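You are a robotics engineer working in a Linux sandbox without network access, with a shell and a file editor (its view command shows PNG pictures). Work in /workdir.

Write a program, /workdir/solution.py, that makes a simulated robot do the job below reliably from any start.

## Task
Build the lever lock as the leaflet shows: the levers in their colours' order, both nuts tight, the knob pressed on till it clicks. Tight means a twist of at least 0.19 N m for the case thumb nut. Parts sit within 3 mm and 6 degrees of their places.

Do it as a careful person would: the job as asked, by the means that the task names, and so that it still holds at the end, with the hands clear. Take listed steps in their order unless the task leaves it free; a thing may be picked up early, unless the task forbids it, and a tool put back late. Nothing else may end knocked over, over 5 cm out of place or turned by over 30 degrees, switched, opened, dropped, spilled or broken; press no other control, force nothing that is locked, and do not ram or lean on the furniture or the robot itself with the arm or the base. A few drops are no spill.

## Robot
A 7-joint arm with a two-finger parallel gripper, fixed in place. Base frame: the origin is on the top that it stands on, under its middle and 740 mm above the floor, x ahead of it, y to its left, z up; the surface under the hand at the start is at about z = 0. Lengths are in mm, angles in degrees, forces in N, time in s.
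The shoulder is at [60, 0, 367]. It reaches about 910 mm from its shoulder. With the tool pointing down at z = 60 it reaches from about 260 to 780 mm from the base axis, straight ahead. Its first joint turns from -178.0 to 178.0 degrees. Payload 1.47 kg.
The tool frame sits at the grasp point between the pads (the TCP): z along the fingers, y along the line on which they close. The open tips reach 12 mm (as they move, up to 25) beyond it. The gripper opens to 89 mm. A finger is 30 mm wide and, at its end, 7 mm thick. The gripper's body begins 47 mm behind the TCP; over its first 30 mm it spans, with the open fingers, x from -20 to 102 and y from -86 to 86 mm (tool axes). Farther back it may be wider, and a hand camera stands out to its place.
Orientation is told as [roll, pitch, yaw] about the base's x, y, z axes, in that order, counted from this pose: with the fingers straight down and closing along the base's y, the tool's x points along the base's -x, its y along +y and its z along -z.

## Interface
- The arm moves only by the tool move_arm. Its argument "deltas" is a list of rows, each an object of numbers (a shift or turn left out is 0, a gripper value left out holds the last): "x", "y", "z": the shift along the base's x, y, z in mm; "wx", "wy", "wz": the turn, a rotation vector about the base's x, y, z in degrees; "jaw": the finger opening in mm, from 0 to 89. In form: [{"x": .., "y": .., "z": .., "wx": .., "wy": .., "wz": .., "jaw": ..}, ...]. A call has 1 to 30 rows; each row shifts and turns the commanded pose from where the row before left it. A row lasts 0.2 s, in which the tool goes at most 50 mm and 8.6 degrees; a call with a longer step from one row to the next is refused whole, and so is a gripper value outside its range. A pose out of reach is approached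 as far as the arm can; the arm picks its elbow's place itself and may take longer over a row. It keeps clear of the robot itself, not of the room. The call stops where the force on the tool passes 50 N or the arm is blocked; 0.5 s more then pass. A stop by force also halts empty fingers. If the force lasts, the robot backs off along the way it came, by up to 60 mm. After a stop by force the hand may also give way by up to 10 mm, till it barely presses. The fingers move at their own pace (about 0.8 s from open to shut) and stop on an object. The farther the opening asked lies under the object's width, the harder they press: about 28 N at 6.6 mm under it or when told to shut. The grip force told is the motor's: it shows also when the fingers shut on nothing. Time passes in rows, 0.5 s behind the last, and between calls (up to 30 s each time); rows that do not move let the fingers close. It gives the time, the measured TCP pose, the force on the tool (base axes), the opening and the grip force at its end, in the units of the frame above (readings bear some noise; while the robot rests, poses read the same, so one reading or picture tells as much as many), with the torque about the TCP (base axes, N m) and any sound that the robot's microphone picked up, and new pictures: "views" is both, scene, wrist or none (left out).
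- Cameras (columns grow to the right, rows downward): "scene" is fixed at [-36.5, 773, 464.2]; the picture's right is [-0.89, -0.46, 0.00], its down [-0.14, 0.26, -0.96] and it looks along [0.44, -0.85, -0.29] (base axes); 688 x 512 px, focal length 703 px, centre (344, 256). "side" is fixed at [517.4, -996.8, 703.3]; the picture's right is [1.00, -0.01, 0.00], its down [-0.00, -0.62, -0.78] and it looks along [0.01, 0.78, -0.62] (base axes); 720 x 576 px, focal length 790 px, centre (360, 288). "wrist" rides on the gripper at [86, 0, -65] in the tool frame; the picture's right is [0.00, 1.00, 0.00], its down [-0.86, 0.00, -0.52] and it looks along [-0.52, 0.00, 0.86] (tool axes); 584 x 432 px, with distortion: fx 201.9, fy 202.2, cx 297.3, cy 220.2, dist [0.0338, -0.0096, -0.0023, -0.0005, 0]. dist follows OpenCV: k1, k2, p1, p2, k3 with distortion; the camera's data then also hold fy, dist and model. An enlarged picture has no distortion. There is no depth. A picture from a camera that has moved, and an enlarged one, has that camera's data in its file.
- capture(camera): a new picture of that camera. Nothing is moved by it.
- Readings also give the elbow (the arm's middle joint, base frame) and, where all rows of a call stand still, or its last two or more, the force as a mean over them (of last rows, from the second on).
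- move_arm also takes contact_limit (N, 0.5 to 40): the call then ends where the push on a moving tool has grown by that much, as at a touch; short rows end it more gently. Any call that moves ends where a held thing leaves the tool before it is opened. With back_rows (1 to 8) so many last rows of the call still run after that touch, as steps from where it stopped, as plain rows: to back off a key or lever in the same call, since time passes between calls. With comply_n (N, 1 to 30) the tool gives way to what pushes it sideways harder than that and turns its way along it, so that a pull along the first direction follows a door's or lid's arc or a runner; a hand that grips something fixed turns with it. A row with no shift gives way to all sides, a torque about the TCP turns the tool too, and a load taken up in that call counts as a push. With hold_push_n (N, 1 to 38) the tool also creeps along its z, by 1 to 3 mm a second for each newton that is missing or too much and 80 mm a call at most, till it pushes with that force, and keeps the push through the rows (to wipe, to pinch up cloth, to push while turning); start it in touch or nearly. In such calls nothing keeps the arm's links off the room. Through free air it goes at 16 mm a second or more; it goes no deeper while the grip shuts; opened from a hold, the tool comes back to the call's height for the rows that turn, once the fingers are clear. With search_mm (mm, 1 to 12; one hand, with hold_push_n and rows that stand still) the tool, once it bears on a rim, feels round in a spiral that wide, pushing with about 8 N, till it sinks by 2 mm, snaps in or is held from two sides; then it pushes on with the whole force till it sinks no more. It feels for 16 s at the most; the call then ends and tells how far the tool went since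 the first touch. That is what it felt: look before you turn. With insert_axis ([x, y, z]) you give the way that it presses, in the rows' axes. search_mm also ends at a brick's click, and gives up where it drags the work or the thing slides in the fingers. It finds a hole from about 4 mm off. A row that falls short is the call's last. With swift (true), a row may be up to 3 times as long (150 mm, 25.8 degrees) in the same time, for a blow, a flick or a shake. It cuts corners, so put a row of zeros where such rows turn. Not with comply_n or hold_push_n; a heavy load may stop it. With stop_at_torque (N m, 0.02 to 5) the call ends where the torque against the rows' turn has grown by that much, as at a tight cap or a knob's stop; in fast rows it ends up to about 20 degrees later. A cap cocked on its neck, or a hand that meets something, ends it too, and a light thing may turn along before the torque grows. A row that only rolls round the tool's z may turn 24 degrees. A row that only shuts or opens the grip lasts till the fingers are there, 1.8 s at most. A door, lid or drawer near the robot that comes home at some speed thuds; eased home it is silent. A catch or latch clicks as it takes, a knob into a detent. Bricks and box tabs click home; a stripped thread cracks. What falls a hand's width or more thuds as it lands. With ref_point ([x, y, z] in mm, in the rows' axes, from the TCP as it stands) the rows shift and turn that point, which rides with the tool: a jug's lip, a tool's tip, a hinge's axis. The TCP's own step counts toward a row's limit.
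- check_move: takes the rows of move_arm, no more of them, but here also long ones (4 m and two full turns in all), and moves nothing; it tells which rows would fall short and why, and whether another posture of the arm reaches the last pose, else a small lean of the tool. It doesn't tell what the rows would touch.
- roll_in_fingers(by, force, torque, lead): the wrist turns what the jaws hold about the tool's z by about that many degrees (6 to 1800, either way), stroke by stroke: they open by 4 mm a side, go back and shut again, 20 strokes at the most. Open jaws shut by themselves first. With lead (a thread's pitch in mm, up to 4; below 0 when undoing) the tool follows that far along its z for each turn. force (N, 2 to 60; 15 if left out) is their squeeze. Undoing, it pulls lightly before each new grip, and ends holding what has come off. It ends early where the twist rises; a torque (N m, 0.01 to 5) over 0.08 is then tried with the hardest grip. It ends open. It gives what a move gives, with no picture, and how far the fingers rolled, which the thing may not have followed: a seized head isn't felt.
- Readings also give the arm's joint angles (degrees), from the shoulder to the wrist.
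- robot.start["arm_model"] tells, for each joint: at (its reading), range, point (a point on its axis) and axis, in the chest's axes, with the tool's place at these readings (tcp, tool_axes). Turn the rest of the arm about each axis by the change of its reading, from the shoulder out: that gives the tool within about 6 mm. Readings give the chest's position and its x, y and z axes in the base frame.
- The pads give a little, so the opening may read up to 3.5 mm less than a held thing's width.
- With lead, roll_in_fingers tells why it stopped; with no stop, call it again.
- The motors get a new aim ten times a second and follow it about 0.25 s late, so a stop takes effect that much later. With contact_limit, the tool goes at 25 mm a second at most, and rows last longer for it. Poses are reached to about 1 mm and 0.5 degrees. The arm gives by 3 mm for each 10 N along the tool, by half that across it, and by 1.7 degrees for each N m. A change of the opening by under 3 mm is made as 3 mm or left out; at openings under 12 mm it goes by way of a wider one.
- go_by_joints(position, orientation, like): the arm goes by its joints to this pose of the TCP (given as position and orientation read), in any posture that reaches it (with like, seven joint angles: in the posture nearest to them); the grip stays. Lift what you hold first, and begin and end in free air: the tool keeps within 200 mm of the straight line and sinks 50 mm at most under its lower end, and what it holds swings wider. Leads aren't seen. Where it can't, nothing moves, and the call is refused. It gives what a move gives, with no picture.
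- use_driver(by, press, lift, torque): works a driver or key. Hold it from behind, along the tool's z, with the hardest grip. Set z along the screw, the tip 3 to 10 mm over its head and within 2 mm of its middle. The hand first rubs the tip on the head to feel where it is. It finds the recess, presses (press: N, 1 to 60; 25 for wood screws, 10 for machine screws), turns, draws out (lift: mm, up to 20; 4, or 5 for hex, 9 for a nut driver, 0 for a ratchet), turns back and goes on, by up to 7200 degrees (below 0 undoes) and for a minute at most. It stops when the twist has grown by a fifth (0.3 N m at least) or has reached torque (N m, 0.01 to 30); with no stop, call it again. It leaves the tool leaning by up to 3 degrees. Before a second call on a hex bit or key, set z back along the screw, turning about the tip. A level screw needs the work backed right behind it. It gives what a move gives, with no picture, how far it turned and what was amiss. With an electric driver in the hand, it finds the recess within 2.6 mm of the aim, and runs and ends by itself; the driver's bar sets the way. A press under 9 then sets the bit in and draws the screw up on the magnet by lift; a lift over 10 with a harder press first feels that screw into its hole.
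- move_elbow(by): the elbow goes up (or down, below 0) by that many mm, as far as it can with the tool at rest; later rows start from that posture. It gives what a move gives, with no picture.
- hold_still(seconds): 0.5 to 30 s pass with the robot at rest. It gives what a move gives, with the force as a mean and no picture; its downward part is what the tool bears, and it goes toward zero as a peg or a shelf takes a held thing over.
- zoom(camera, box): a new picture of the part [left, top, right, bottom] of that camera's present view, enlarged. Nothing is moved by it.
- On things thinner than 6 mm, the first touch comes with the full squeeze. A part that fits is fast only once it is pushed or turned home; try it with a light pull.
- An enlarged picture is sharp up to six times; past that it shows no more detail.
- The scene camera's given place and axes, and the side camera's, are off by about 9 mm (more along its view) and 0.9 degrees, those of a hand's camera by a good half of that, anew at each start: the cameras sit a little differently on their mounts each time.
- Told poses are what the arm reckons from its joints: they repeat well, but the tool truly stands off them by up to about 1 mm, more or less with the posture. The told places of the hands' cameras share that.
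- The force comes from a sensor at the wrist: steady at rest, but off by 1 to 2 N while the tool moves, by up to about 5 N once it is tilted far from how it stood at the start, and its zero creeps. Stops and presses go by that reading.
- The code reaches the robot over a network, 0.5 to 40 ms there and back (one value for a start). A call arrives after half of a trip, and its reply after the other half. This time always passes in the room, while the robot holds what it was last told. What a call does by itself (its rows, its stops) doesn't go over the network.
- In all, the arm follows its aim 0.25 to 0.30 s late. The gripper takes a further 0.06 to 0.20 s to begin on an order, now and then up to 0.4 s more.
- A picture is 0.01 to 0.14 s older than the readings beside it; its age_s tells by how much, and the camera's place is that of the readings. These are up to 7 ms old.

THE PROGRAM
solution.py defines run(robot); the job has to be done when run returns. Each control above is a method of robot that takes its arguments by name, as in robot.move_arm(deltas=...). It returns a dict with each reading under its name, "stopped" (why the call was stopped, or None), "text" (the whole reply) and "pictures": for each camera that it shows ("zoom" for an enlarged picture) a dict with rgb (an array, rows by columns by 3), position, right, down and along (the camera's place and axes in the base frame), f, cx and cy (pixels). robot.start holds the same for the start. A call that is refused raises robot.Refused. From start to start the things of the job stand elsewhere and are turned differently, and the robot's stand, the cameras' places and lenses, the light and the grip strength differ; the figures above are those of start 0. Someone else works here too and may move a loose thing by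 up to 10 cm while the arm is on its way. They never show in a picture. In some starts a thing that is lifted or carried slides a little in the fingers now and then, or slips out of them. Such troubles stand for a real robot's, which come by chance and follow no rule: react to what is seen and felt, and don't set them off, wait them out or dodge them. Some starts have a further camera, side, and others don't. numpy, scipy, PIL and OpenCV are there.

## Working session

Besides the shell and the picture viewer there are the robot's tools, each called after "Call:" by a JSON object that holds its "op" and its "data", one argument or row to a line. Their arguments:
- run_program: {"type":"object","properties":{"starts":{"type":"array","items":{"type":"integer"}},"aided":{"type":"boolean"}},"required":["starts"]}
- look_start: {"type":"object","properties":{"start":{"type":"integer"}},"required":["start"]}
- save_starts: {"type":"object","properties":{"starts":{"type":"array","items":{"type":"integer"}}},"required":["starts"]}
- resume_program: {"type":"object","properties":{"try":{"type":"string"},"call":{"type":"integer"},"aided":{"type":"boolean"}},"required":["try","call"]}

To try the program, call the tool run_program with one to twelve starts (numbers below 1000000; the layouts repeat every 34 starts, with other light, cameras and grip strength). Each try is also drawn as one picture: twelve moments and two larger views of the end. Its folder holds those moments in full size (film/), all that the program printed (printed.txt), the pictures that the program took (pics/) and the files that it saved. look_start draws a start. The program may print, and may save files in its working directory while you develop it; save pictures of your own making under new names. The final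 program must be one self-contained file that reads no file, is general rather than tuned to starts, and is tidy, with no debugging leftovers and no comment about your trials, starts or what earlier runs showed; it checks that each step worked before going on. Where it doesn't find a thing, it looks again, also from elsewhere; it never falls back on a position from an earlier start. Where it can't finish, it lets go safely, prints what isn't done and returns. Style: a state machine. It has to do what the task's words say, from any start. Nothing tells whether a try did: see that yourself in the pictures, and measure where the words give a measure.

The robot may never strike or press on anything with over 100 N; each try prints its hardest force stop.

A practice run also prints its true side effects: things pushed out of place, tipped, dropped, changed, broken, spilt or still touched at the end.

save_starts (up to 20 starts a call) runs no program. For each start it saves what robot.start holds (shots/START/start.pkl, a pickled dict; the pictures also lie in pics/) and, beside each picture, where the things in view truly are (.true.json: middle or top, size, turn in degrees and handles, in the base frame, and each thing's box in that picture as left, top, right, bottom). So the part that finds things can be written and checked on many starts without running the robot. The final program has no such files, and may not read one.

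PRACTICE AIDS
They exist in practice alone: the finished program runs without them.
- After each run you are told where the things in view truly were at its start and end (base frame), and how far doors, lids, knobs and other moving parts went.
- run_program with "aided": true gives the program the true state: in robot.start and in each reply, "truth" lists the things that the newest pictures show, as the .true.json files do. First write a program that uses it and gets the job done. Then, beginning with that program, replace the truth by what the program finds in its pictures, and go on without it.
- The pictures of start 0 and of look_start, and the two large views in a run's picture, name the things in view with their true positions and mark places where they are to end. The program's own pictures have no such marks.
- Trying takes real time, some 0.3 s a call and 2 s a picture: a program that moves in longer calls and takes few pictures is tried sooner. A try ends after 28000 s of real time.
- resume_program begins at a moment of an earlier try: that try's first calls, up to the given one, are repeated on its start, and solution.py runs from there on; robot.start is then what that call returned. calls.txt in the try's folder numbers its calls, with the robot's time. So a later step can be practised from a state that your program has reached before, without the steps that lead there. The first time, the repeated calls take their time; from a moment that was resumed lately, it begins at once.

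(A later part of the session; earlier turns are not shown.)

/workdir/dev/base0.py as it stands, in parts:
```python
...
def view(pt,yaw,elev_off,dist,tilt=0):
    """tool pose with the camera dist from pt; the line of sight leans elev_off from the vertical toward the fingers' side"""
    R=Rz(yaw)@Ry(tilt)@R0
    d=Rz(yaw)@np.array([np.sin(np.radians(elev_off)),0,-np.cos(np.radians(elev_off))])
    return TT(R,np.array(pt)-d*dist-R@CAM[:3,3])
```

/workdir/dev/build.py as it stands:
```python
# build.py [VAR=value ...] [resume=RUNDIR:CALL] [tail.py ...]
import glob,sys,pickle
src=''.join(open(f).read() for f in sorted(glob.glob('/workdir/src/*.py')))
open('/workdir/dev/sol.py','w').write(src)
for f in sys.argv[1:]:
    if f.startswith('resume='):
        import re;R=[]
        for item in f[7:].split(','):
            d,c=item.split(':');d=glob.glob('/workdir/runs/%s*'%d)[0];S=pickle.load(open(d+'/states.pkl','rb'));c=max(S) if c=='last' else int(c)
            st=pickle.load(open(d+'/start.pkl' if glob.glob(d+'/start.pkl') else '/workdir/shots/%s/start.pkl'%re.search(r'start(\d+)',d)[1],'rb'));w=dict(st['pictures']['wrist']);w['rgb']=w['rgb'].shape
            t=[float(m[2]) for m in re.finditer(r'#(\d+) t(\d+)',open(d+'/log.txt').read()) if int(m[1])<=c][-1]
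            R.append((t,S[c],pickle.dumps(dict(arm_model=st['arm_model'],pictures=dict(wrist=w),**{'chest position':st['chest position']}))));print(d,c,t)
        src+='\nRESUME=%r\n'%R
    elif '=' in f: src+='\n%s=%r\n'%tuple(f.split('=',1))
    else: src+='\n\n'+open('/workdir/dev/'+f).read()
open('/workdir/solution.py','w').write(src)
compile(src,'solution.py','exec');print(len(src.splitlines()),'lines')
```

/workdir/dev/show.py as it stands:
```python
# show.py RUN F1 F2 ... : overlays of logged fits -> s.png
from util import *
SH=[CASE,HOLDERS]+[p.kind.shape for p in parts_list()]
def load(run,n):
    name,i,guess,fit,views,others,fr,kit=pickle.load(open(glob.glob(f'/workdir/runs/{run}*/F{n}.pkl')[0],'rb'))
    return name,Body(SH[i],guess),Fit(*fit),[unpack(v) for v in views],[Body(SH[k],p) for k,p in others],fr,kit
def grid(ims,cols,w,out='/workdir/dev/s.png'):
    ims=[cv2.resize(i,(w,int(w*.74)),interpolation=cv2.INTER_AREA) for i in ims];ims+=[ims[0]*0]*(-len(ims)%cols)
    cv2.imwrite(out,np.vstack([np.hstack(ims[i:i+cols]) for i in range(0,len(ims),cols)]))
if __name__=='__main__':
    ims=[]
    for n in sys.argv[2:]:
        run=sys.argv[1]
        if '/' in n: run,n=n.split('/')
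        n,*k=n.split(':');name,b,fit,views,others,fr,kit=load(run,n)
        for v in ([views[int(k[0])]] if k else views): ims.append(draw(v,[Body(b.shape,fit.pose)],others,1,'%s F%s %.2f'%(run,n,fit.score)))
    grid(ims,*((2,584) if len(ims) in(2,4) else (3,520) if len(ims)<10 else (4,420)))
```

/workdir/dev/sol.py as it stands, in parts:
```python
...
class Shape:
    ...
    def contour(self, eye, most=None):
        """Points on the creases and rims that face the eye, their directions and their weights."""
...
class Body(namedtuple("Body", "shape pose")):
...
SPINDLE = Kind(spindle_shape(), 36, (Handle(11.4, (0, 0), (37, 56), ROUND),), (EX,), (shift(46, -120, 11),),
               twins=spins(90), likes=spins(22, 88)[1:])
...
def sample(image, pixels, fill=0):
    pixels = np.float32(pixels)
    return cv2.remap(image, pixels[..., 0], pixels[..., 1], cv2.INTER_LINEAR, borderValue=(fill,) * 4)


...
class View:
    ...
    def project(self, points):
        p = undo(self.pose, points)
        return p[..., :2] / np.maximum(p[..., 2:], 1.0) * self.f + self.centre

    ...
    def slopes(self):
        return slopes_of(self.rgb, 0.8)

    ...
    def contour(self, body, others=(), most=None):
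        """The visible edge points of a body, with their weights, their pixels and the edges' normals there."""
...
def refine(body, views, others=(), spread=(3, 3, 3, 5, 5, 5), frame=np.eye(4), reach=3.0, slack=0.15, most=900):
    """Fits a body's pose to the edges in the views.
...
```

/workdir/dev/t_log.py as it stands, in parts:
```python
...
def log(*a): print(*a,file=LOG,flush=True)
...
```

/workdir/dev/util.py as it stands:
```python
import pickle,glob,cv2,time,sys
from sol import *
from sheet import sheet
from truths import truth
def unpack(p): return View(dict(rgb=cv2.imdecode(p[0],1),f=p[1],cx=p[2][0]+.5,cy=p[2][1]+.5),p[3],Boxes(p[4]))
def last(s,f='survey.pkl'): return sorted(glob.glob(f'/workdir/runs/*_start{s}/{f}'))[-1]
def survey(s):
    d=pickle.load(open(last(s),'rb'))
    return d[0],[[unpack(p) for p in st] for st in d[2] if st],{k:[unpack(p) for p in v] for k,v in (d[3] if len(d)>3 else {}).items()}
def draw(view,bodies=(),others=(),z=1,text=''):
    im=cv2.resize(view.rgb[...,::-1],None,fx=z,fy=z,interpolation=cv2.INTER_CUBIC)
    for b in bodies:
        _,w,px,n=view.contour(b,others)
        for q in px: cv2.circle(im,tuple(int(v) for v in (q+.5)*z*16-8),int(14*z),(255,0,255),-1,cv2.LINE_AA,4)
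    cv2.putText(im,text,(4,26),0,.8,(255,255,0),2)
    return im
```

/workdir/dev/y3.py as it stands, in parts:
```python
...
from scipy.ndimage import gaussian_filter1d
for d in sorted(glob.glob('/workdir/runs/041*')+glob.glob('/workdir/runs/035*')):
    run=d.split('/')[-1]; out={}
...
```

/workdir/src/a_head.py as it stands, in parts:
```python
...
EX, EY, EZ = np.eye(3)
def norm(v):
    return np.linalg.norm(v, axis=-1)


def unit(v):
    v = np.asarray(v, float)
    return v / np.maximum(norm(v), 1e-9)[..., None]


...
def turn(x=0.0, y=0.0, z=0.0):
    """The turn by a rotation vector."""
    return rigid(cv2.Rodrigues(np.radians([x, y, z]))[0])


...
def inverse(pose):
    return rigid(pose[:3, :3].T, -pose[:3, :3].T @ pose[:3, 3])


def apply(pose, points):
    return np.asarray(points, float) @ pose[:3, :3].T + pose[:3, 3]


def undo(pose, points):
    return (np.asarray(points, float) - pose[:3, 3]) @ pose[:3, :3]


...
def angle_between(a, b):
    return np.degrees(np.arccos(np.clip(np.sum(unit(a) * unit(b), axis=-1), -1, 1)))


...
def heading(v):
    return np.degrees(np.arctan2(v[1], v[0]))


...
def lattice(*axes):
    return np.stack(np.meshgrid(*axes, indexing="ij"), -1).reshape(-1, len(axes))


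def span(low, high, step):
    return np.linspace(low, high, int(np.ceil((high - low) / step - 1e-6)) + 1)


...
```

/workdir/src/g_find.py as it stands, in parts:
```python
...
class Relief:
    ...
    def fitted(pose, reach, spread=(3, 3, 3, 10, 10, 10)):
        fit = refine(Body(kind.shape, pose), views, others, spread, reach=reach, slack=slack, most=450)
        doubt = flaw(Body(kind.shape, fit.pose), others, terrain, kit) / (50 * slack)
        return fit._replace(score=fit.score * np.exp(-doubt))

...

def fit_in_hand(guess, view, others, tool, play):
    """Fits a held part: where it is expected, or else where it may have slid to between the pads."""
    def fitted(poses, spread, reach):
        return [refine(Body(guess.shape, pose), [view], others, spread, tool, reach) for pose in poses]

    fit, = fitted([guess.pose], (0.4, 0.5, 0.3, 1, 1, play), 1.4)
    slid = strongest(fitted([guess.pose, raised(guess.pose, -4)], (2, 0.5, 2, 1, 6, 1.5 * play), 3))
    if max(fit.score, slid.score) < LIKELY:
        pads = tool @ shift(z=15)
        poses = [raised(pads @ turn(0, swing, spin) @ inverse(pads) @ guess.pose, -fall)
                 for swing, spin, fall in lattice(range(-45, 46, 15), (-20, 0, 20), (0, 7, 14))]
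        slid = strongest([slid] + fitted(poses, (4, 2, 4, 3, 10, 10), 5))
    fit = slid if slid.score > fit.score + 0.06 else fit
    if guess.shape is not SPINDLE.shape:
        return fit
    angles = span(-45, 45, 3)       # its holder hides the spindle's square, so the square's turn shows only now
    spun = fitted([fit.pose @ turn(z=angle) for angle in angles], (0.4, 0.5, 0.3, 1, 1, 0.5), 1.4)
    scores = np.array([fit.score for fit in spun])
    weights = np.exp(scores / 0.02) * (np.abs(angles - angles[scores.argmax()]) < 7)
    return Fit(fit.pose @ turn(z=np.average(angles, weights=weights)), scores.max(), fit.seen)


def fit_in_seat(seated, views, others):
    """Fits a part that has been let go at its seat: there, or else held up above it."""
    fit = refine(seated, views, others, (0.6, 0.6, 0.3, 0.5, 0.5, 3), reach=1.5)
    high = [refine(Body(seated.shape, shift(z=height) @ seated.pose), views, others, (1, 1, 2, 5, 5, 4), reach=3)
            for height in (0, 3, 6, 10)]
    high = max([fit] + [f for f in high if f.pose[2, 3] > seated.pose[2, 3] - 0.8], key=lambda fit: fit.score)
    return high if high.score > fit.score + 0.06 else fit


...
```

```bash
cd /workdir/dev && python3 show.py x 042_start113/67:0 042_start113/68 042_start113/69 042_start113/72 042_start125/77 042_start125/82 042_start125/83 042_start125/85 042_start113/96 && grep -n -A75 "== insert spindle" ../runs/042_start125/log.txt | grep -v "miss\|kit moved" | cut -c1-160 | tail -32
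```

```text
1157-    #741 t1027 move_a n29 d[-0.1 0.1 -41.9] contact=2.5 -> [-41.8 34.3 122.7] F[-0.8 -0.1 -1.2] M[-0.03 -0.06 0.01] w11.1 j[-22 10 -8 146 5 24 7] stopped i
1158-    #742 t1028 move_a n4 d[0.0 0.0 10.8] contact=15 -> [-41.9 34.7 134.1] F[-0.4 0.1 -0.9] M[-0.02 -0.07 0.0] w11.1 
1160-    #743 t1029 move_a n2 d[-0.0 0.1 -0.3] contact=4 -> [-41.9 34.3 133.6] F[-0.5 0.1 -1.1] M[-0.02 -0.09 0.0] w11.1 
1162-  F79 fit_in_hand spindle score 0.59 seen 74 moved [-0.0 0.0 0.1 -0.1 -0.1 0.6] at [-42.1 33.6 104.5] tilt 0.5
1164-    #746 t1030 move_a n2 d[-0.1 -0.5 -0.2] -> [-42.1 34.3 133.7] F[-0.4 0.3 -1.1] M[-0.04 -0.06 0.0] w11.1 
1166-    #747 t1031 move_a n2 d[0.0 -0.1 -0.1] -> [-42.0 34.2 133.5] F[-0.4 0.3 -1.1] M[-0.06 -0.06 0.0] w11.1 
1168-    #748 t1032 move_a n2 d[0.0 -0.1 -0.0] -> [-42.1 34.2 133.5] F[-0.4 0.3 -1.1] M[-0.05 -0.06 0.0] w11.1 
1170-    #749 t1035 move_a n29 d[0.0 -0.1 -41.8] contact=2.5 -> [-41.6 34.4 117.0] F[-0.9 0.1 -0.3] M[-0.04 -0.08 0.01] w11.1 j[-21 11 -8 145 5 23 8] stopped in
1171-    #750 t1037 move_a n6 d[0.0 0.0 16.4] contact=15 -> [-41.6 33.7 133.5] F[-0.5 0.1 -1.2] M[-0.02 -0.08 0.0] w11.1 j[-21 8 -8 145 4 26 9] 
1173-    #751 t1038 move_a n2 d[0.2 0.4 -0.0] contact=4 -> [-41.7 33.7 133.3] F[-0.5 0.2 -1.2] M[-0.04 -0.08 0.0] w11.1 
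1175-  F80 fit_in_hand spindle score 0.60 seen 74 moved [-0.1 0.1 0.0 -0.0 -0.1 0.2] at [-42.1 33.2 104.2] tilt 0.1
1177-    #754 t1039 move_a n2 d[-0.6 -0.4 0.0] -> [-41.6 33.8 133.3] F[-0.5 0.1 -1.2] M[-0.01 -0.08 0.0] w11.1 
1179-    #755 t1040 move_a n2 d[-0.1 -0.0 0.0] -> [-41.7 33.7 133.3] F[-0.4 0.2 -1.2] M[-0.04 -0.06 0.0] w11.1 
1181-    #756 t1041 move_a n2 d[-0.1 -0.0 0.0] -> [-41.6 33.8 133.3] F[-0.5 0.1 -1.2] M[-0.01 -0.08 0.0] w11.1 
1183-    #757 t1044 move_a n29 d[-0.1 -0.0 -41.8] contact=2.5 -> [-41.7 34.0 117.1] F[-0.6 0.1 -0.5] M[0.0 -0.09 0.01] w11.1 j[-21 11 -8 145 5 23 9] stopped in 
1184-    #758 t1046 move_a n6 d[0.0 0.0 16.3] contact=15 -> [-42.0 33.7 133.6] F[-0.5 0.4 -1.1] M[-0.07 -0.07 0.0] w11.1 j[-21 8 -8 146 4 26 10] 
1186-    #759 t1047 move_a n2 d[0.5 0.4 -0.1] contact=4 -> [-42.2 33.7 133.5] F[-0.5 0.3 -1.1] M[-0.04 -0.08 -0.01] w11.1 
1188-  F81 fit_in_hand spindle score 0.60 seen 74 moved [-0.1 0.2 0.1 -0.1 -0.1 1.0] at [-42.6 33.0 104.4] tilt 0.1
1190-    #762 t1048 move_a n2 d[1.3 0.3 -0.1] -> [-41.3 35.2 133.4] F[-0.4 0.1 -1.2] M[-0.02 -0.07 0.0] w11.1 
1192-    #763 t1050 move_a n29 d[-0.0 -0.0 -41.8] contact=2.5 -> [-41.2 34.9 123.7] F[-0.8 0.0 -0.7] M[-0.03 -0.05 0.0] w11.1 j[-21 10 -8 146 4 23 9] stopped in
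1193-    #764 t1052 move_a n4 d[0.0 0.0 9.7] contact=15 -> [-41.5 34.9 133.5] F[-0.6 0.1 -1.3] M[-0.02 -0.1 0.0] w11.1 
1195-    #765 t1053 move_a n2 d[-0.5 0.1 -0.0] contact=4 -> [-41.9 35.6 132.9] F[-0.4 0.3 -0.9] M[-0.05 -0.07 0.0] w11.1 
1197-  F82 fit_in_hand spindle score 0.58 seen 75 moved [-0.1 -0.1 0.1 -0.0 -0.2 1.4] at [-42.3 35.2 103.8] tilt 0.2
1199-    #768 t1054 move_a n2 d[-1.1 -0.4 0.3] -> [-42.2 34.3 133.9] F[-0.4 0.2 -1.1] M[-0.03 -0.06 0.0] w11.1 
1201-    #769 t1060 move_a n29 d[-0.0 0.0 -41.9] contact=2.5 -> [-41.6 33.9 92.2] F[-0.5 0.0 0.0] M[-0.02 -0.08 0.01] w11.1 j[-22 16 -7 145 7 19 6] stopped in r
1202-== release spindle call 769 real 1433 mem 366
1203-    #770 t1062 move_a n1 d[0.0 0.0 0.0] -> [-41.7 33.9 92.1] F[-0.3 0.2 -0.5] M[-0.03 -0.05 0.01] w22.7 
1204-    #771 t1063 move_a n6 d[-0.2 -0.2 25.0] contact=8 -> [-42.0 34.1 117.1] F[-0.5 0.1 -0.6] M[-0.02 -0.08 0.0] w22.7 j[-21 11 -8 146 5 23 8] 
1206-    #772 t1064 move_a n3 d[0.0 0.0 25.0] -> [-41.8 33.6 141.9] F[-0.5 0.2 -0.8] M[-0.04 -0.07 0.0] w22.7 
1208-== verify spindle call 772 real 1441 mem 366
1209-  F83 fit_in_seat spindle score 0.73 seen 67 moved [-0.1 0.6 0.0 0.1 -0.0 1.2] at [-42.1 34.6 62.5] tilt 0.1
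1210-== seated spindle call 773 real 1441 mem 366
```

View /workdir/dev/s.png

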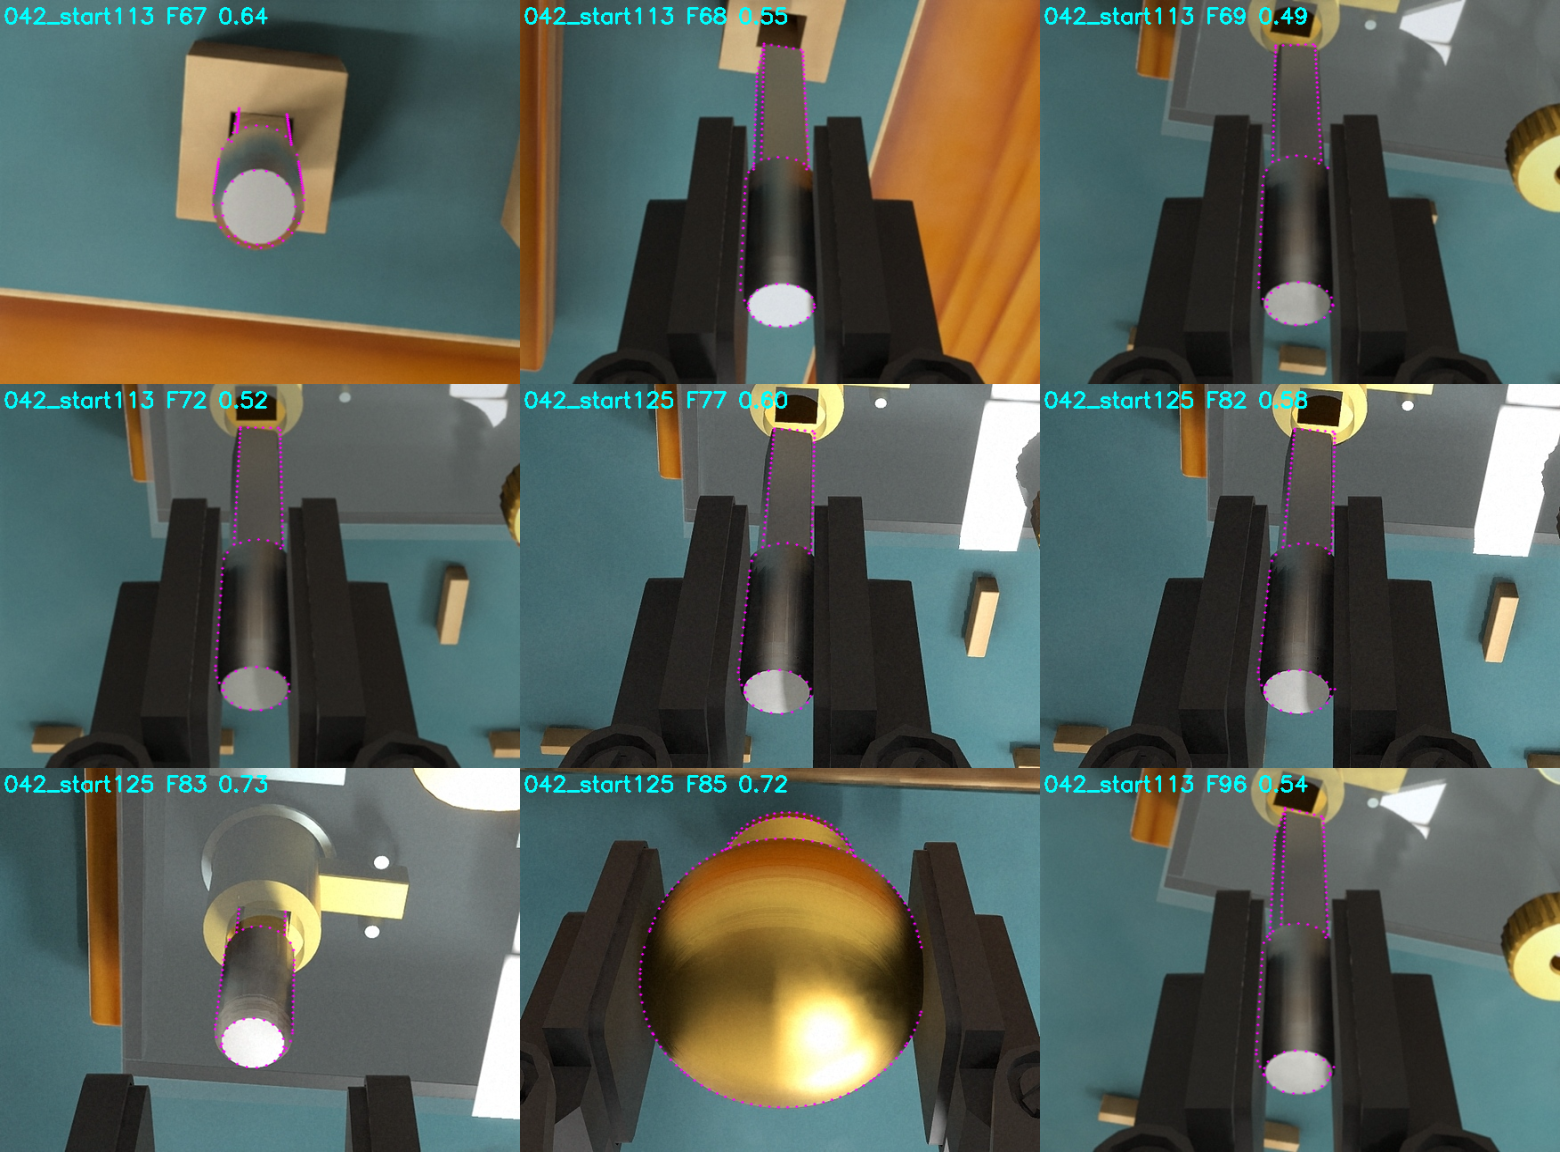

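```bash
cd /workdir/dev && cat > y4.py <<'E'
from show import *
ims=[]
for a in sys.argv[1:]:
    run,n=a.split('/');name,b,fit,views,others,fr,kit=load(run,int(n));v=views[0]
    px=v.project(apply(fit.pose,[(0,0,-3),(0,0,42)]));c=px.mean(0).astype(int);x0=max(c[0]-50,0);y0=max(int(px[:,1].min())-15,0)
    im=(255*(v.rgb[y0:y0+190,x0:x0+100,::-1]/255.)**0.6).astype(np.uint8);im=cv2.resize(im,None,fx=3,fy=3,interpolation=cv2.INTER_CUBIC)
    p=v.contour(Body(b.shape,fit.pose),others)[2]
    for q in p[::2]: cv2.circle(im,tuple(np.int32((q-(x0,y0)+.5)*3)),1,(255,0,255),-1)
    rel=inverse(fr)@fit.pose
    cv2.putText(im,'%s %s %.1f'%(run[-3:],n,(heading(rel[:3,0])+45)%90-45),(3,15),0,.5,(0,255,255),1);ims.append(im)
ims+=[ims[0]*0]*(-len(ims)%5)
cv2.imwrite('s.png',np.vstack([np.hstack(ims[i:i+5]) for i in range(0,len(ims),5)]))
E
python3 y4.py 042_start125/{75,76,77,78,82} 042_start113/{68,69,70,94,96}; grep -A2 "== approach spindle" ../runs/042_start{125,113}/log.txt | grep plan
```

```text
../runs/042_start125/log.txt-  plan seat cost 0.8 w11/22 tip [0.0 0.0 33.7] pick r470 roll -6 lean 0,0  end r394 roll 15 lean 0,0 tilt 0
../runs/042_start113/log.txt-  plan seat cost 0.8 w11/22 tip [0.0 0.0 35.7] pick r470 roll -2 lean 0,0  end r432 roll 13 lean 0,0 tilt 0
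../runs/042_start113/log.txt-  plan seat cost 0.8 w11/22 tip [0.0 0.0 35.7] pick r535 roll -6 lean 0,0  end r432 roll 13 lean 0,0 tilt 0
```

View /workdir/dev/s.png

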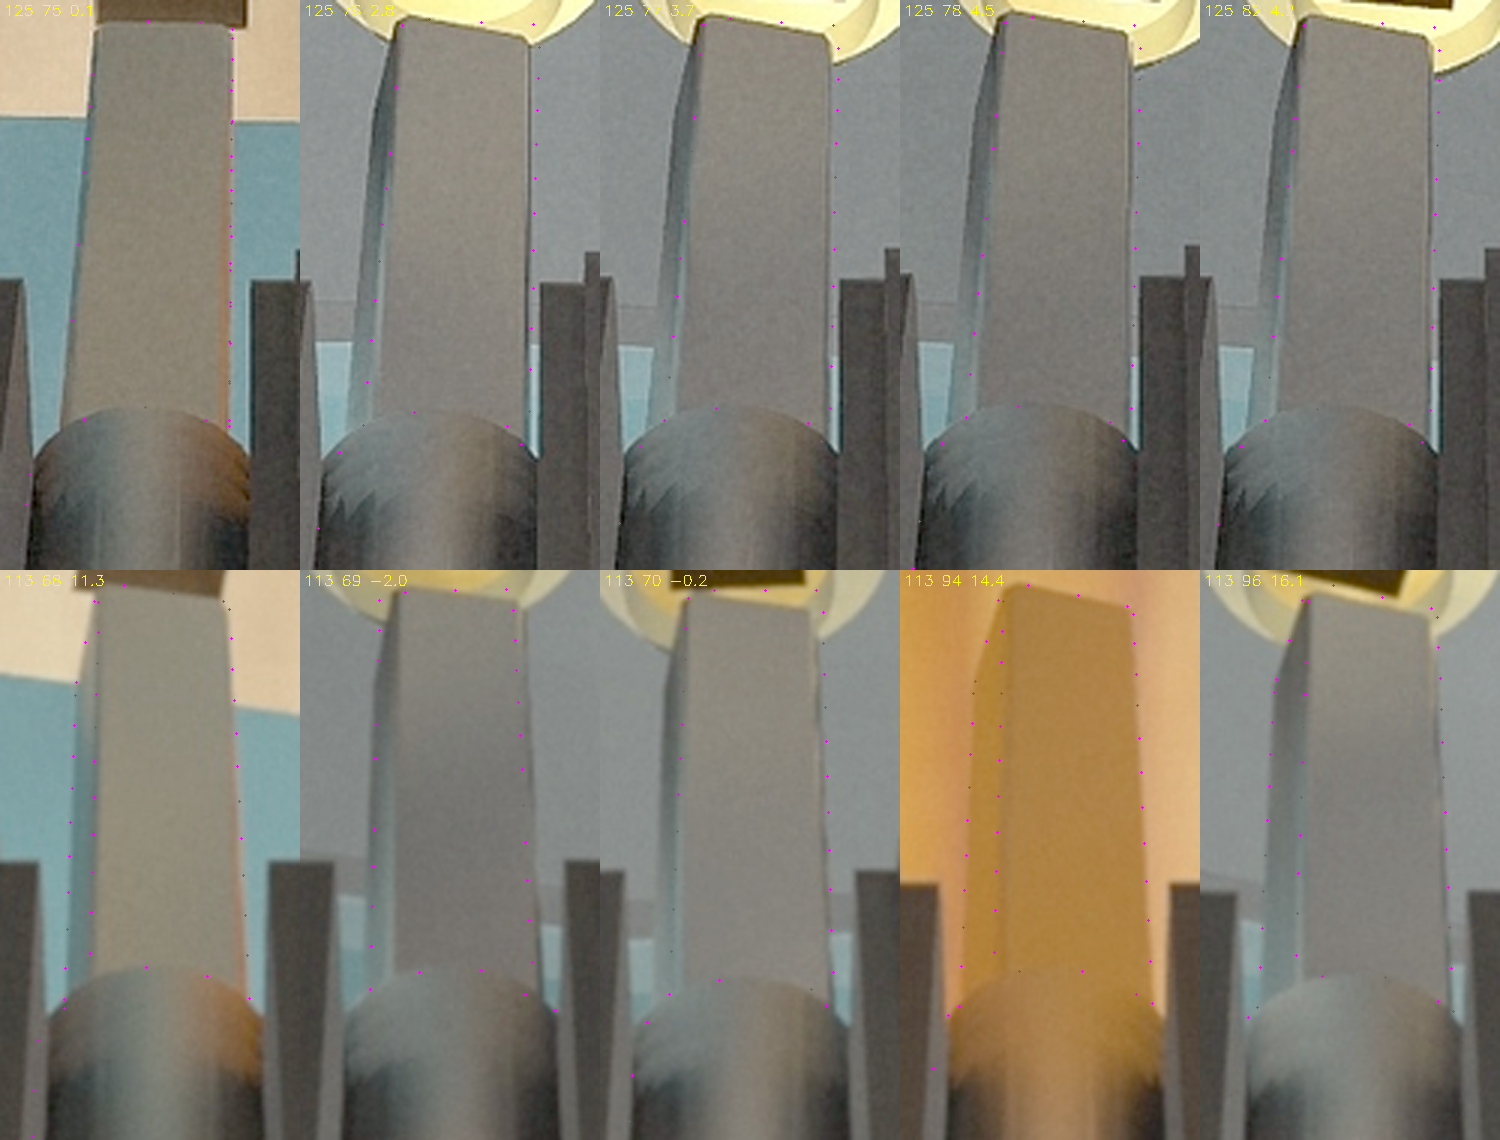

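```bash
cd /workdir; cd dev && cat > y5.py <<'E'
from show import *
def rel(fr,p): return (heading((inverse(fr)@p)[:3,0])+45)%90-45
for a,true in (('042_start125/75',0),('042_start125/76',9.2),('042_start125/82',9.2),('042_start113/68',8.2),('042_start113/69',8.2),('042_start113/72',8.2),('042_start113/96',15),('041_start61/104',0),('041_start42/101',0)):
    run,n=a.split('/');name,b,fit,views,others,fr,kit=load(run,int(n))
    base=b.pose@turn(z=rel(fr,b.pose))
    row=''
    for A in range(-15,25,3):
        f=refine(Body(b.shape,base@turn(z=-A)),views,others,(0.4,0.5,0.3,1,1,0.5),fr,1.4)
        row+=' %d:%.2f/%d'%(rel(fr,f.pose).round(),f.score,f.seen)
    print(a[-6:],true,row.replace('0.','.'))
E
python3 y5.py; python3 - <<'E'
import json,glob
f=glob.glob('/workdir/shots/0/pics/*wrist*.true.json')+glob.glob('/workdir/shots/0/pics/*side*.true.json')
d=json.load(open(f[-1]))
for t in (d if isinstance(d,list) else d.get('things',d)):
    if 'spindle' in str(t) or 'follower' in str(t): print(t)
E
```

```text
125/75 0  -15:.50/84 -12:.53/90 -9:.55/91 -6:.55/91 -2:.62/92 0:.65/92 3:.60/76 6:.60/93 8:.56/92 12:.49/92 15:.47/88 18:.46/85 21:.46/86 24:.35/93
125/76 9.2  -15:.44/93 -12:.48/91 -9:.51/91 -6:.53/91 -3:.54/91 0:.60/90 3:.61/74 6:.60/90 10:.53/91 12:.59/91 15:.58/91 17:.54/92 21:.47/92 24:.42/93
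125/82 9.2  -15:.50/83 -12:.50/93 -9:.50/92 -6:.52/92 -3:.50/92 0:.55/91 3:.58/75 6:.58/91 9:.56/91 12:.55/92 15:.57/92 17:.54/94 20:.47/94 24:.50/85
113/68 8.2  -15:.40/92 -12:.47/91 -9:.52/92 -6:.50/92 -3:.52/90 0:.51/76 3:.49/91 7:.53/91 9:.58/91 12:.57/91 14:.52/93 18:.45/93 21:.44/89 24:.43/86
113/69 8.2  -15:.37/92 -12:.40/91 -9:.42/91 -6:.44/91 -3:.50/89 0:.49/74 3:.43/90 6:.42/90 9:.47/91 12:.51/91 15:.48/92 18:.45/93 21:.43/87 24:.42/86
113/72 8.2  -15:.34/92 -12:.38/91 -9:.42/91 -5:.44/91 -3:.49/90 0:.51/74 3:.50/90 6:.42/90 9:.47/91 12:.47/92 14:.44/93 18:.42/93 21:.41/87 24:.42/85
113/96 15  -15:.45/93 -12:.44/93 -9:.42/92 -6:.43/91 -3:.46/90 0:.49/73 3:.43/90 6:.39/91 9:.39/91 12:.51/92 15:.55/93 18:.52/93 21:.48/93 24:.49/80
61/104 0  -15:.39/93 -12:.33/91 -9:.37/94 -6:.43/93 -3:.50/75 0:.48/76 3:.45/93 6:.43/94 9:.43/95 12:.41/94 15:.40/93 18:.42/94 21:.46/95 24:.48/94
42/101 0  -15:.48/82 -12:.52/86 -9:.50/90 -5:.49/91 -3:.52/90 0:.54/71 3:.56/89 6:.54/80 9:.62/80 12:.59/83 15:.50/94 18:.48/94 21:.48/95 24:.45/95
{'name': 'latch follower', 'centre': [696.0, -504.0, 25.0], 'size': [20.0, 36.0, 27.0], 'yaw': 43.0, 'tilt': 0, 'foot_top_z': [11.0, 38.0], 'box': [530, 485, 564, 524]}
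{'name': 'knob spindle', 'centre': [499.0, -293.0, 41.0], 'size': [11.0, 11.0, 59.0], 'yaw': -45.0, 'tilt': 0, 'foot_top_z': [11.0, 70.0], 'box': [351, 333, 360, 363]}
```

```bash
cd /workdir/dev && cat > y6.py <<'E'
from show import *
import re
def rel(fr,p): return (heading((inverse(fr)@p)[:3,0])+45)%90-45
def square_turn(pose,view,dbg=False):
    facing=heading(undo(pose,view.eye))
    angles,lifts=span(-60,60,1),span(-0.8,0.8,0.1)
    edge=lattice(lifts*1.2+3.8,span(-3.1,3.1,0.3),(0,))
    px=np.array([view.project(apply(pose@turn(z=facing+a),edge)).reshape(len(lifts),-1,2) for a in angles])
    n=unit(px[:,:,-1]-px[:,:,0])@[[0,1],[-1,0]]
    flat=px.reshape(-1,px.shape[2],2);n=n.reshape(-1,1,2,1)
    gx,gy=(sample(s,flat) for s in view.slopes())
    across=norm(gx*n[:,:,0]+gy*n[:,:,1]);along=norm(gy*n[:,:,0]-gx*n[:,:,1])
    st=np.maximum(across-1.5*along,0)
    sc=np.sqrt(st).mean(1).reshape(len(angles),-1)*np.exp(-0.5*(lifts/1.0)**2)
    i,j=np.unravel_index(sc.argmax(),sc.shape);s=sc.max(1)
    d=np.abs((angles-angles[i]+45)%90-45)
    return (facing+angles[i]+45)%90-45,lifts[j],s[i],s[d>8].max()
if __name__=='__main__':
  for d in sorted(glob.glob('/workdir/runs/042*')+glob.glob('/workdir/runs/041*')+glob.glob('/workdir/runs/035*')):
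    run=d.split('/')[-1]; out=[]
    for l in open(d+'/log.txt'):
        m=re.match(r'  F(\d+) fit_in_hand spindle',l)
        if m:
            name,b,fit,views,others,fr,kit=load(run,m[1])
            a,z,s,s2=square_turn(fit.pose,views[0])
            out.append('%.0f>%.0f(%.1f %.1f/%.1f)'%(rel(fr,fit.pose),rel(fr,fit.pose@turn(z=a)),z,s,s2))
    print(run[-3:],' '.join(out[:4]+out[4:][-2:]),flush=True)
E
python3 y6.py
```

```text
t68 16>18(0.0 4.8/3.3) 16>16(0.1 6.1/4.7) 15>17(0.1 6.2/4.4)
t74 12>12(0.1 5.4/4.0) 11>10(0.1 8.3/5.5) 10>11(0.1 6.2/4.4) 9>12(0.1 6.1/4.8)
t75 31>32(0.0 4.7/3.4) 32>31(0.0 6.5/4.8) 30>33(0.1 5.5/4.1)
t76 16>17(0.1 5.3/3.7) 16>16(0.0 6.1/4.5) 15>18(0.1 6.4/4.7)
t78 17>21(0.1 5.3/3.7) 17>17(-0.2 6.0/5.7) 17>19(0.1 6.0/4.1)
t81 15>15(0.1 8.0/5.1) 15>16(0.1 6.0/3.8) 14>15(0.1 6.9/3.8) 14>15(0.1 6.2/3.8)
t82 15>11(0.1 4.9/3.8) 15>12(0.1 5.1/3.8) 14>11(0.1 5.9/4.4)
t83 -1>3(0.1 5.6/3.9) -1>4(0.0 7.0/5.5) -1>7(0.1 5.4/4.9)
t40 14>15(0.0 5.7/3.8) 15>14(0.0 8.2/5.7) 16>18(0.1 6.6/4.6)
t42 12>10(0.1 4.1/3.3) 12>9(0.0 4.7/3.7) 10>10(0.1 4.6/3.4) 11>10(0.1 4.8/3.5)
t61 45>19(0.3 4.9/3.9) 45>16(0.3 8.6/6.0) 44>19(0.2 7.2/5.7) 44>18(0.2 8.7/6.5) -43>-44(0.1 7.1/5.2) -44>-45(0.1 7.3/5.1)
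t62 15>16(0.1 5.2/3.9) 16>16(0.1 8.4/6.1) 17>16(0.1 8.4/6.2)
t66 16>15(0.1 5.4/3.7) 16>15(0.0 6.2/4.1) 16>17(0.1 6.8/5.0)
t67 32>33(0.1 5.6/3.4) 31>33(0.1 9.0/5.9) 30>33(0.1 8.9/6.1)
t88 32>32(0.1 5.8/3.8) 30>32(0.1 8.3/5.3) 30>31(0.1 8.4/5.9)
t92 45>43(0.1 4.7/3.2) 44>43(0.1 7.1/5.2) 44>44(0.1 6.8/5.1)
104 29>33(0.1 4.9/3.3) 32>30(0.1 7.3/5.0) 34>30(0.1 7.3/5.4)
113 11>9(0.1 4.7/3.3) -2>10(0.1 4.4/3.5) -0>-3(0.2 6.4/4.9) 0>6(0.0 4.1/3.4) 15>14(0.0 4.9/3.9) 16>14(0.2 5.5/5.2)
118 31>31(0.0 5.4/4.3) 32>33(0.1 5.3/4.8) 31>31(0.0 7.4/5.1)
121 18>16(0.1 5.5/3.8) 17>16(0.1 6.9/5.1) 17>16(0.0 7.3/5.3)
123 26>30(0.1 5.1/3.3) 27>33(0.0 6.1/3.8) 27>33(0.0 6.1/4.5)
124 33>33(0.2 5.4/3.8) 29>32(0.0 7.7/5.5) 31>32(0.1 8.1/5.7)
125 0>2(0.0 4.7/3.2) 3>10(-0.2 7.8/5.8) 4>11(-0.1 8.2/5.6) 5>11(0.0 8.4/5.4) 4>10(0.0 8.1/5.8) 4>11(-0.1 8.3/5.5)
128 17>19(0.1 4.7/3.9) 1>17(0.1 7.4/5.8) 18>14(-0.2 6.1/4.8)
```

```bash
cd /workdir/dev && cat > y7.py <<'E'
from show import *
import re
def rel(fr,p): return (heading((inverse(fr)@p)[:3,0])+45)%90-45
def squared(pose,view,K=6,k=1.0,wide=50):
    angles = heading(undo(pose, view.eye)) + span(-wide, wide, 1)
    lines = lattice(np.arange(3.0-0.12*K,4.9,0.12), np.linspace(-3.1, 3.1, 20), (0,))
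    pixels = np.reshape([view.project(apply(pose @ turn(z=angle), lines)) for angle in angles], (-1, 20, 2))
    ax, ay = unit(pixels[:, -1] - pixels[:, 0]).T[..., None, None]
    gx, gy = (sample(slope, pixels) for slope in view.slopes())
    edge = np.sqrt(np.maximum(norm(gx * ay - gy * ax) - 1.5 * norm(gx * ax + gy * ay), 0)).mean(1).reshape(len(angles), -1)
    s=(edge[:, K:] - k*edge[:, :-K]).max(1);i=s.argmax()
    d=np.abs((angles-angles[i]+45)%90-45)
    return (angles[i]+45)%90-45,s[i],s[d>8].max()
if __name__=='__main__':
  data={}
  for d in sorted(glob.glob('/workdir/runs/042*')+glob.glob('/workdir/runs/041*')+glob.glob('/workdir/runs/035*')):
    run=d.split('/')[-1]
    data[run]=[load(run,m[1]) for m in map(re.compile(r'  F(\d+) fit_in_hand spindle').match,open(d+'/log.txt')) if m]
    rows=[]
    for kw in (dict(k=0),dict(k=.5),dict(k=1,K=8)):
        rows.append(' '.join('%.0f'%rel(fr,fit.pose@turn(z=squared(fit.pose,views[0],**kw)[0])) for name,b,fit,views,others,fr,kit in data[run]))
    print(run[-3:],(' | ' if len(data[run])<8 else '\n    ').join(rows),flush=True);del data[run]
E
python3 y7.py
```

```text
t68 17 16 16 | 17 16 16 | 17 17 17
t74 12 10 10 11 | 12 10 10 11 | 12 10 10 11
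t75 33 31 34 | 33 31 34 | 32 31 34
t76 17 16 18 | 17 16 18 | 17 16 18
t78 22 17 19 | 20 18 19 | 22 17 18
t81 16 15 15 15 | 16 15 15 15 | 15 15 15 15
t82 13 12 12 | 13 12 12 | 13 12 11
t83 3 3 6 | 5 3 4 | 3 3 7
t40 16 14 19 | 16 14 19 | 16 14 19
t42 10 9 9 10 | 9 9 9 10 | 9 9 8 11
t61 19 16 17 17 16 14 17 16 19 15 15 16 15 19 15 16 13 19 17 18 15 17 18 16 15 44 -45 44
    19 16 17 17 16 14 14 16 19 16 15 16 15 16 15 16 13 19 17 18 15 17 17 16 16 -45 -45 44
    19 17 18 17 16 16 17 16 19 16 15 16 15 16 16 16 13 19 19 18 15 17 18 16 15 -45 -45 44
t62 17 15 16 | 17 15 16 | 16 15 16
t66 16 15 18 | 16 15 18 | 16 15 18
t67 33 33 33 | 33 33 33 | 33 32 32
t88 34 32 31 | 34 32 31 | 34 33 32
t92 44 44 44 | -45 44 44 | 43 44 44
104 34 33 34 | 34 35 34 | 34 35 34
113 9 10 -2 6 8 1 9 7 9 8 8 2 9 9 1 2 7 2 2 8 10 10 1 10 9 15 15 15
    9 10 -2 6 8 9 9 7 10 8 8 9 9 8 8 2 10 8 2 10 10 9 1 10 10 15 14 15
    9 10 -6 7 7 9 7 9 9 7 8 8 9 8 9 8 9 10 10 10 10 7 9 10 9 14 15 15
118 33 30 29 | 33 30 30 | 33 31 30
121 16 16 16 | 16 16 16 | 16 16 16
123 30 31 30 | 29 31 30 | 29 31 30
124 32 33 32 | 34 33 33 | 33 33 33
125 1 10 10 11 11 10 10 11
    1 12 10 10 10 10 9 11
    -0 11 10 10 11 10 12 11
128 18 17 14 | 18 17 14 | 18 17 14
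```

```bash
cd /workdir && dev/E <<'E'
cut('src/g_find.py','''    if guess.shape is not SPINDLE.shape:''','''def fit_in_seat''','''    if guess.shape is SPINDLE.shape and 20 < angle_between(undo(fit.pose, view.eye), EZ) < 60:
        fit, = fitted([squared(fit.pose, view)], (0.4, 0.5, 0.3, 1, 1, 0.1), 1.4)
    return fit


''')
sub('src/g_find.py','''def fit_in_hand(''','''def squared(pose, view):
    """The spindle's pose, turned to match the slant of its square's lower edge: a line with a blank face inside it."""
    angles = heading(undo(pose, view.eye)) + span(-50, 50, 1)
    lines = lattice(span(2, 5, 0.125), np.linspace(-3.1, 3.1, 20), (0,))
    pixels = np.reshape([view.project(apply(pose @ turn(z=angle), lines)) for angle in angles], (-1, 20, 2))
    x, y = unit(pixels[:, -1] - pixels[:, 0]).T[..., None, None]
    gx, gy = (sample(slope, pixels) for slope in view.slopes())
    strength = np.maximum(norm(gx * y - gy * x) - 1.5 * norm(gx * x + gy * y), 0)
    edges = np.sqrt(strength).mean(1).reshape(len(angles), -1)
    best = np.convolve((edges[:, 8:] - edges[:, :-8]).max(1), np.hanning(7), "same").argmax()
    return pose @ turn(z=(angles[best] + 45) % 90 - 45)


def fit_in_hand(''')
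E
sed -n '/^def fit_in_hand/,/^def fit_in_seat/p' src/g_find.py; python3 dev/build.py t_log.py; cd dev; cat > y8.py <<'E'
from show import *
import re
def rel(fr,p): return (heading((inverse(fr)@p)[:3,0])+45)%90-45
for d in sorted(glob.glob('/workdir/runs/042*')+glob.glob('/workdir/runs/041*')+glob.glob('/workdir/runs/037*')):
    run=d.split('/')[-1];o=[]
    for m in map(re.compile(r'  F(\d+) fit_in_hand spindle').match,open(d+'/log.txt')):
        if m and len(o)<12:
            name,b,fit,views,others,fr,kit=load(run,m[1]);f=fit_in_hand(b,views[0],others,fr,2.)
            o.append('%.0f>%.0f(%.2f %d)'%(rel(fr,b.pose),rel(fr,f.pose),f.score,angle_between(undo(f.pose,views[0].eye),EZ)))
    print(run[-3:],' '.join(o).replace('0.','.'),flush=True)
E
python3 y8.py; cd ..; dev/L 042_start123 440 470 | grep -v miss | cut -c1-170
```

```text
def fit_in_hand(guess, view, others, tool, play):
    """Fits a held part: where it is expected, or else where it may have slid to between the pads."""
    def fitted(poses, spread, reach):
        return [refine(Body(guess.shape, pose), [view], others, spread, tool, reach) for pose in poses]

    fit, = fitted([guess.pose], (0.4, 0.5, 0.3, 1, 1, play), 1.4)
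    slid = strongest(fitted([guess.pose, raised(guess.pose, -4)], (2, 0.5, 2, 1, 6, 1.5 * play), 3))
    if max(fit.score, slid.score) < LIKELY:
        pads = tool @ shift(z=15)
        poses = [raised(pads @ turn(0, swing, spin) @ inverse(pads) @ guess.pose, -fall)
                 for swing, spin, fall in lattice(range(-45, 46, 15), (-20, 0, 20), (0, 7, 14))]
        slid = strongest([slid] + fitted(poses, (4, 2, 4, 3, 10, 10), 5))
    fit = slid if slid.score > fit.score + 0.06 else fit
    if guess.shape is SPINDLE.shape and 20 < angle_between(undo(fit.pose, view.eye), EZ) < 60:
        fit, = fitted([squared(fit.pose, view)], (0.4, 0.5, 0.3, 1, 1, 0.1), 1.4)
    return fit


def fit_in_seat(seated, views, others):
2504 lines
t50 30>33(.66 33) 30>23(.63 33) 25>21(.66 33) 23>21(.65 33)
t53 15>15(.63 33) 17>19(.51 58) 19>18(.52 58) 17>16(.50 58)
t55 30>33(.60 33) 0>1(.47 14) 1>1(.50 14) 1>2(.50 14)
t56 15>20(.55 31) 15>23(.55 35) 18>21(.56 35) 20>25(.52 35)
t57 
t60 
t40 15>16(.59 35) 14>14(.57 36) 15>19(.54 36)
t42 15>9(.57 37) 12>9(.58 36) 12>8(.53 36) 12>11(.53 36)
t61 45>19(.68 36) 45>16(.61 36) 45>18(.61 36) 45>18(.61 36) 45>16(.62 36) 45>16(.63 36) 45>15(.60 36) 45>16(.63 36) 45>19(.55 36) 45>16(.62 36) 45>15(.61 36) 45>16(.60 36)
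t62 15>16(.58 36) 15>16(.54 35) 16>16(.53 36)
t66 15>16(.63 34) 16>15(.67 34) 16>18(.65 34)
t67 30>33(.57 36) 32>33(.62 36) 31>33(.64 36)
t88 30>34(.56 34) 32>32(.60 34) 30>31(.60 34)
t92 -45>-45(.60 33) 45>44(.63 33) 44>44(.63 33)
104 30>34(.56 34) 29>33(.58 34) 32>33(.60 34)
113 15>9(.53 34) 11>10(.47 34) -2>-5(.47 35) -2>7(.46 34) -2>8(.44 34) -2>9(.46 34) -2>8(.46 34) -2>9(.45 34) -2>9(.47 34) -2>8(.43 34) -2>8(.45 34) -2>8(.44 34)
118 30>33(.51 37) 31>31(.54 37) 32>29(.53 37)
121 15>16(.58 35) 18>16(.55 35) 17>16(.58 35)
123 30>30(.58 33) 26>31(.58 33) 27>30(.56 33)
124 30>33(.56 35) 33>33(.59 35) 29>33(.61 35)
125 -0>1(.63 34) 0>11(.58 35) 3>10(.51 35) 3>10(.52 34) 3>11(.53 35) 3>11(.53 35) 3>11(.55 35) 3>11(.54 34)
128 15>18(.54 34) 17>16(.49 34) 1>14(.46 34)
#440 t608 n2 d[-0.1 0.0 -1.0] c=4 -> [3.9 4.0 115.3] F[-0.1 0.4 -2.4] M[-0.07 -0.03 -0.01] w24.1 
F60 fit_in_hand cover score 0.48 seen 237 moved [-0.0 0.2 -0.0 0.0 0.1 0.0] at [0.2 -0.6 91.6] tilt 0.2
kit moved [-0.07 0.2 0.34] 
#443 t609 n2 d[0.3 0.3 0.3] -> [3.8 4.0 115.3] F[0.2 0.4 -2.2] M[-0.08 0.01 -0.01] w24.1 
#444 t610 n2 d[0.2 0.4 0.2] -> [4.1 5.0 115.9] F[-0.2 0.6 -2.2] M[-0.1 -0.06 -0.01] w24.1 
#445 t611 n2 d[-0.2 0.1 -0.1] -> [2.9 4.9 115.7] F[0.2 0.5 -2.1] M[-0.08 0.01 -0.01] w24.1 
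#446 t615 n18 d[0.2 -0.3 -24.0] c=2.5 -> [3.5 5.4 94.2] F[0.4 0.6 -0.6] M[-0.1 -0.09 -0.05] w24.1 j[17 30 -25 127 20 18 22] stopped in row 18: TOUCH; the commanded pose n
== release cover call 446 real 638 mem 364
#447 t616 n1 d[0.0 0.0 0.0] -> [3.6 5.3 94.2] F[0.1 0.5 -0.7] M[-0.1 0.01 -0.01] w35.5 
#448 t618 n6 d[0.0 0.0 25.0] c=8 -> [4.0 5.2 118.7] F[0.3 0.7 -0.7] M[-0.11 0.03 -0.02] w35.5 j[20 27 -28 127 17 22 24] 
#449 t619 n3 d[0.0 0.0 25.0] -> [3.0 5.0 144.5] F[-0.1 0.5 -0.7] M[-0.09 -0.03 -0.01] w35.5 
== verify cover call 449 real 643 mem 364
F61 fit_in_seat cover score 0.62 seen 269 moved [-0.1 0.8 1.0 0.3 0.2 0.1] at [-0.1 0.8 69.5] tilt 0.4
== seated cover call 450 real 644 mem 364
== next_part cover call 450 real 644 mem 364
== inspect first nut call 450 real 644 mem 364
#452 t623 n10 d[-80.9 -142.3 -32.2] -> [46.8 -152.3 111.8] F[-0.1 0.7 -0.8] M[-0.08 0.02 0.02] w88.8 j[-1 38 -34 108 25 59 32] 
#455 t629 n28 d[-11.5 -53.6 -21.5] -> [76.5 -198.0 90.1] F[0.0 0.6 -1.1] M[-0.1 0.01 0.0] w88.8 j[-37 30 0 121 -0 30 -136] 
F62 best_fit first nut score 0.69 seen 184 moved [0.1 0.3 -0.5 0.0 -0.0 0.0] at [65.5 -190.4 6.7] tilt 0.0
== choose_grip first nut call 456 real 653 mem 364
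== approach first nut call 456 real 653 mem 364
plan seat cost 1.0 w24/35 tip [0.0 0.0 1.7] pick r493 roll -79 lean 0,0  end r548 roll -149 lean 0,0 tilt 0
#458 t634 n11 d[-2.2 13.3 -6.9] -> [65.3 -189.6 83.1] F[-0.5 0.2 -0.7] M[-0.03 -0.08 0.0] w35.1 j[-24 30 -11 123 12 28 -88] 
== pick first nut call 459 real 657 mem 364
#460 t636 n8 d[-0.2 -0.3 -30.9] c=4 -> [64.9 -190.3 52.2] F[-0.1 0.3 -0.7] M[-0.05 -0.02 0.0] w35.1 j[-24 35 -10 122 13 25 -89] 
#461 t639 n11 d[0.1 -0.1 -25.0] c=3 -> [64.9 -190.0 27.4] F[-0.2 0.4 -1.0] M[-0.05 -0.03 0.0] w35.1 j[-25 38 -9 121 14 22 -89] 
#462 t640 n1 d[0.0 0.0 0.0] -> [64.9 -190.0 27.4] F[-0.4 0.4 -0.9] M[-0.06 -0.06 0.0] w0.0 
!! FAILURE the fingers did not close on the first nut
== recover first nut call 462 real 662 mem 364
#463 t642 n1 d[0.0 0.0 0.0] -> [64.9 -190.0 27.4] F[-0.3 0.3 -1.0] M[-0.05 -0.05 0.0] w11.8 
#464 t644 n10 d[0.0 0.0 43.1] c=25 -> [65.5 -190.0 70.1] F[0.1 0.3 -1.0] M[-0.04 0.02 -0.01] w11.8 j[-24 32 -11 122 12 27 -88] 
== survey first nut call 464 real 664 mem 364
#466 t648 n14 d[-30.2 331.7 189.5] -> [-191.1 22.9 260.6] F[0.0 0.0 -0.6] M[0.01 -0.01 -0.01] w88.8 j[1 -13 6 142 2 51 -96] 
```

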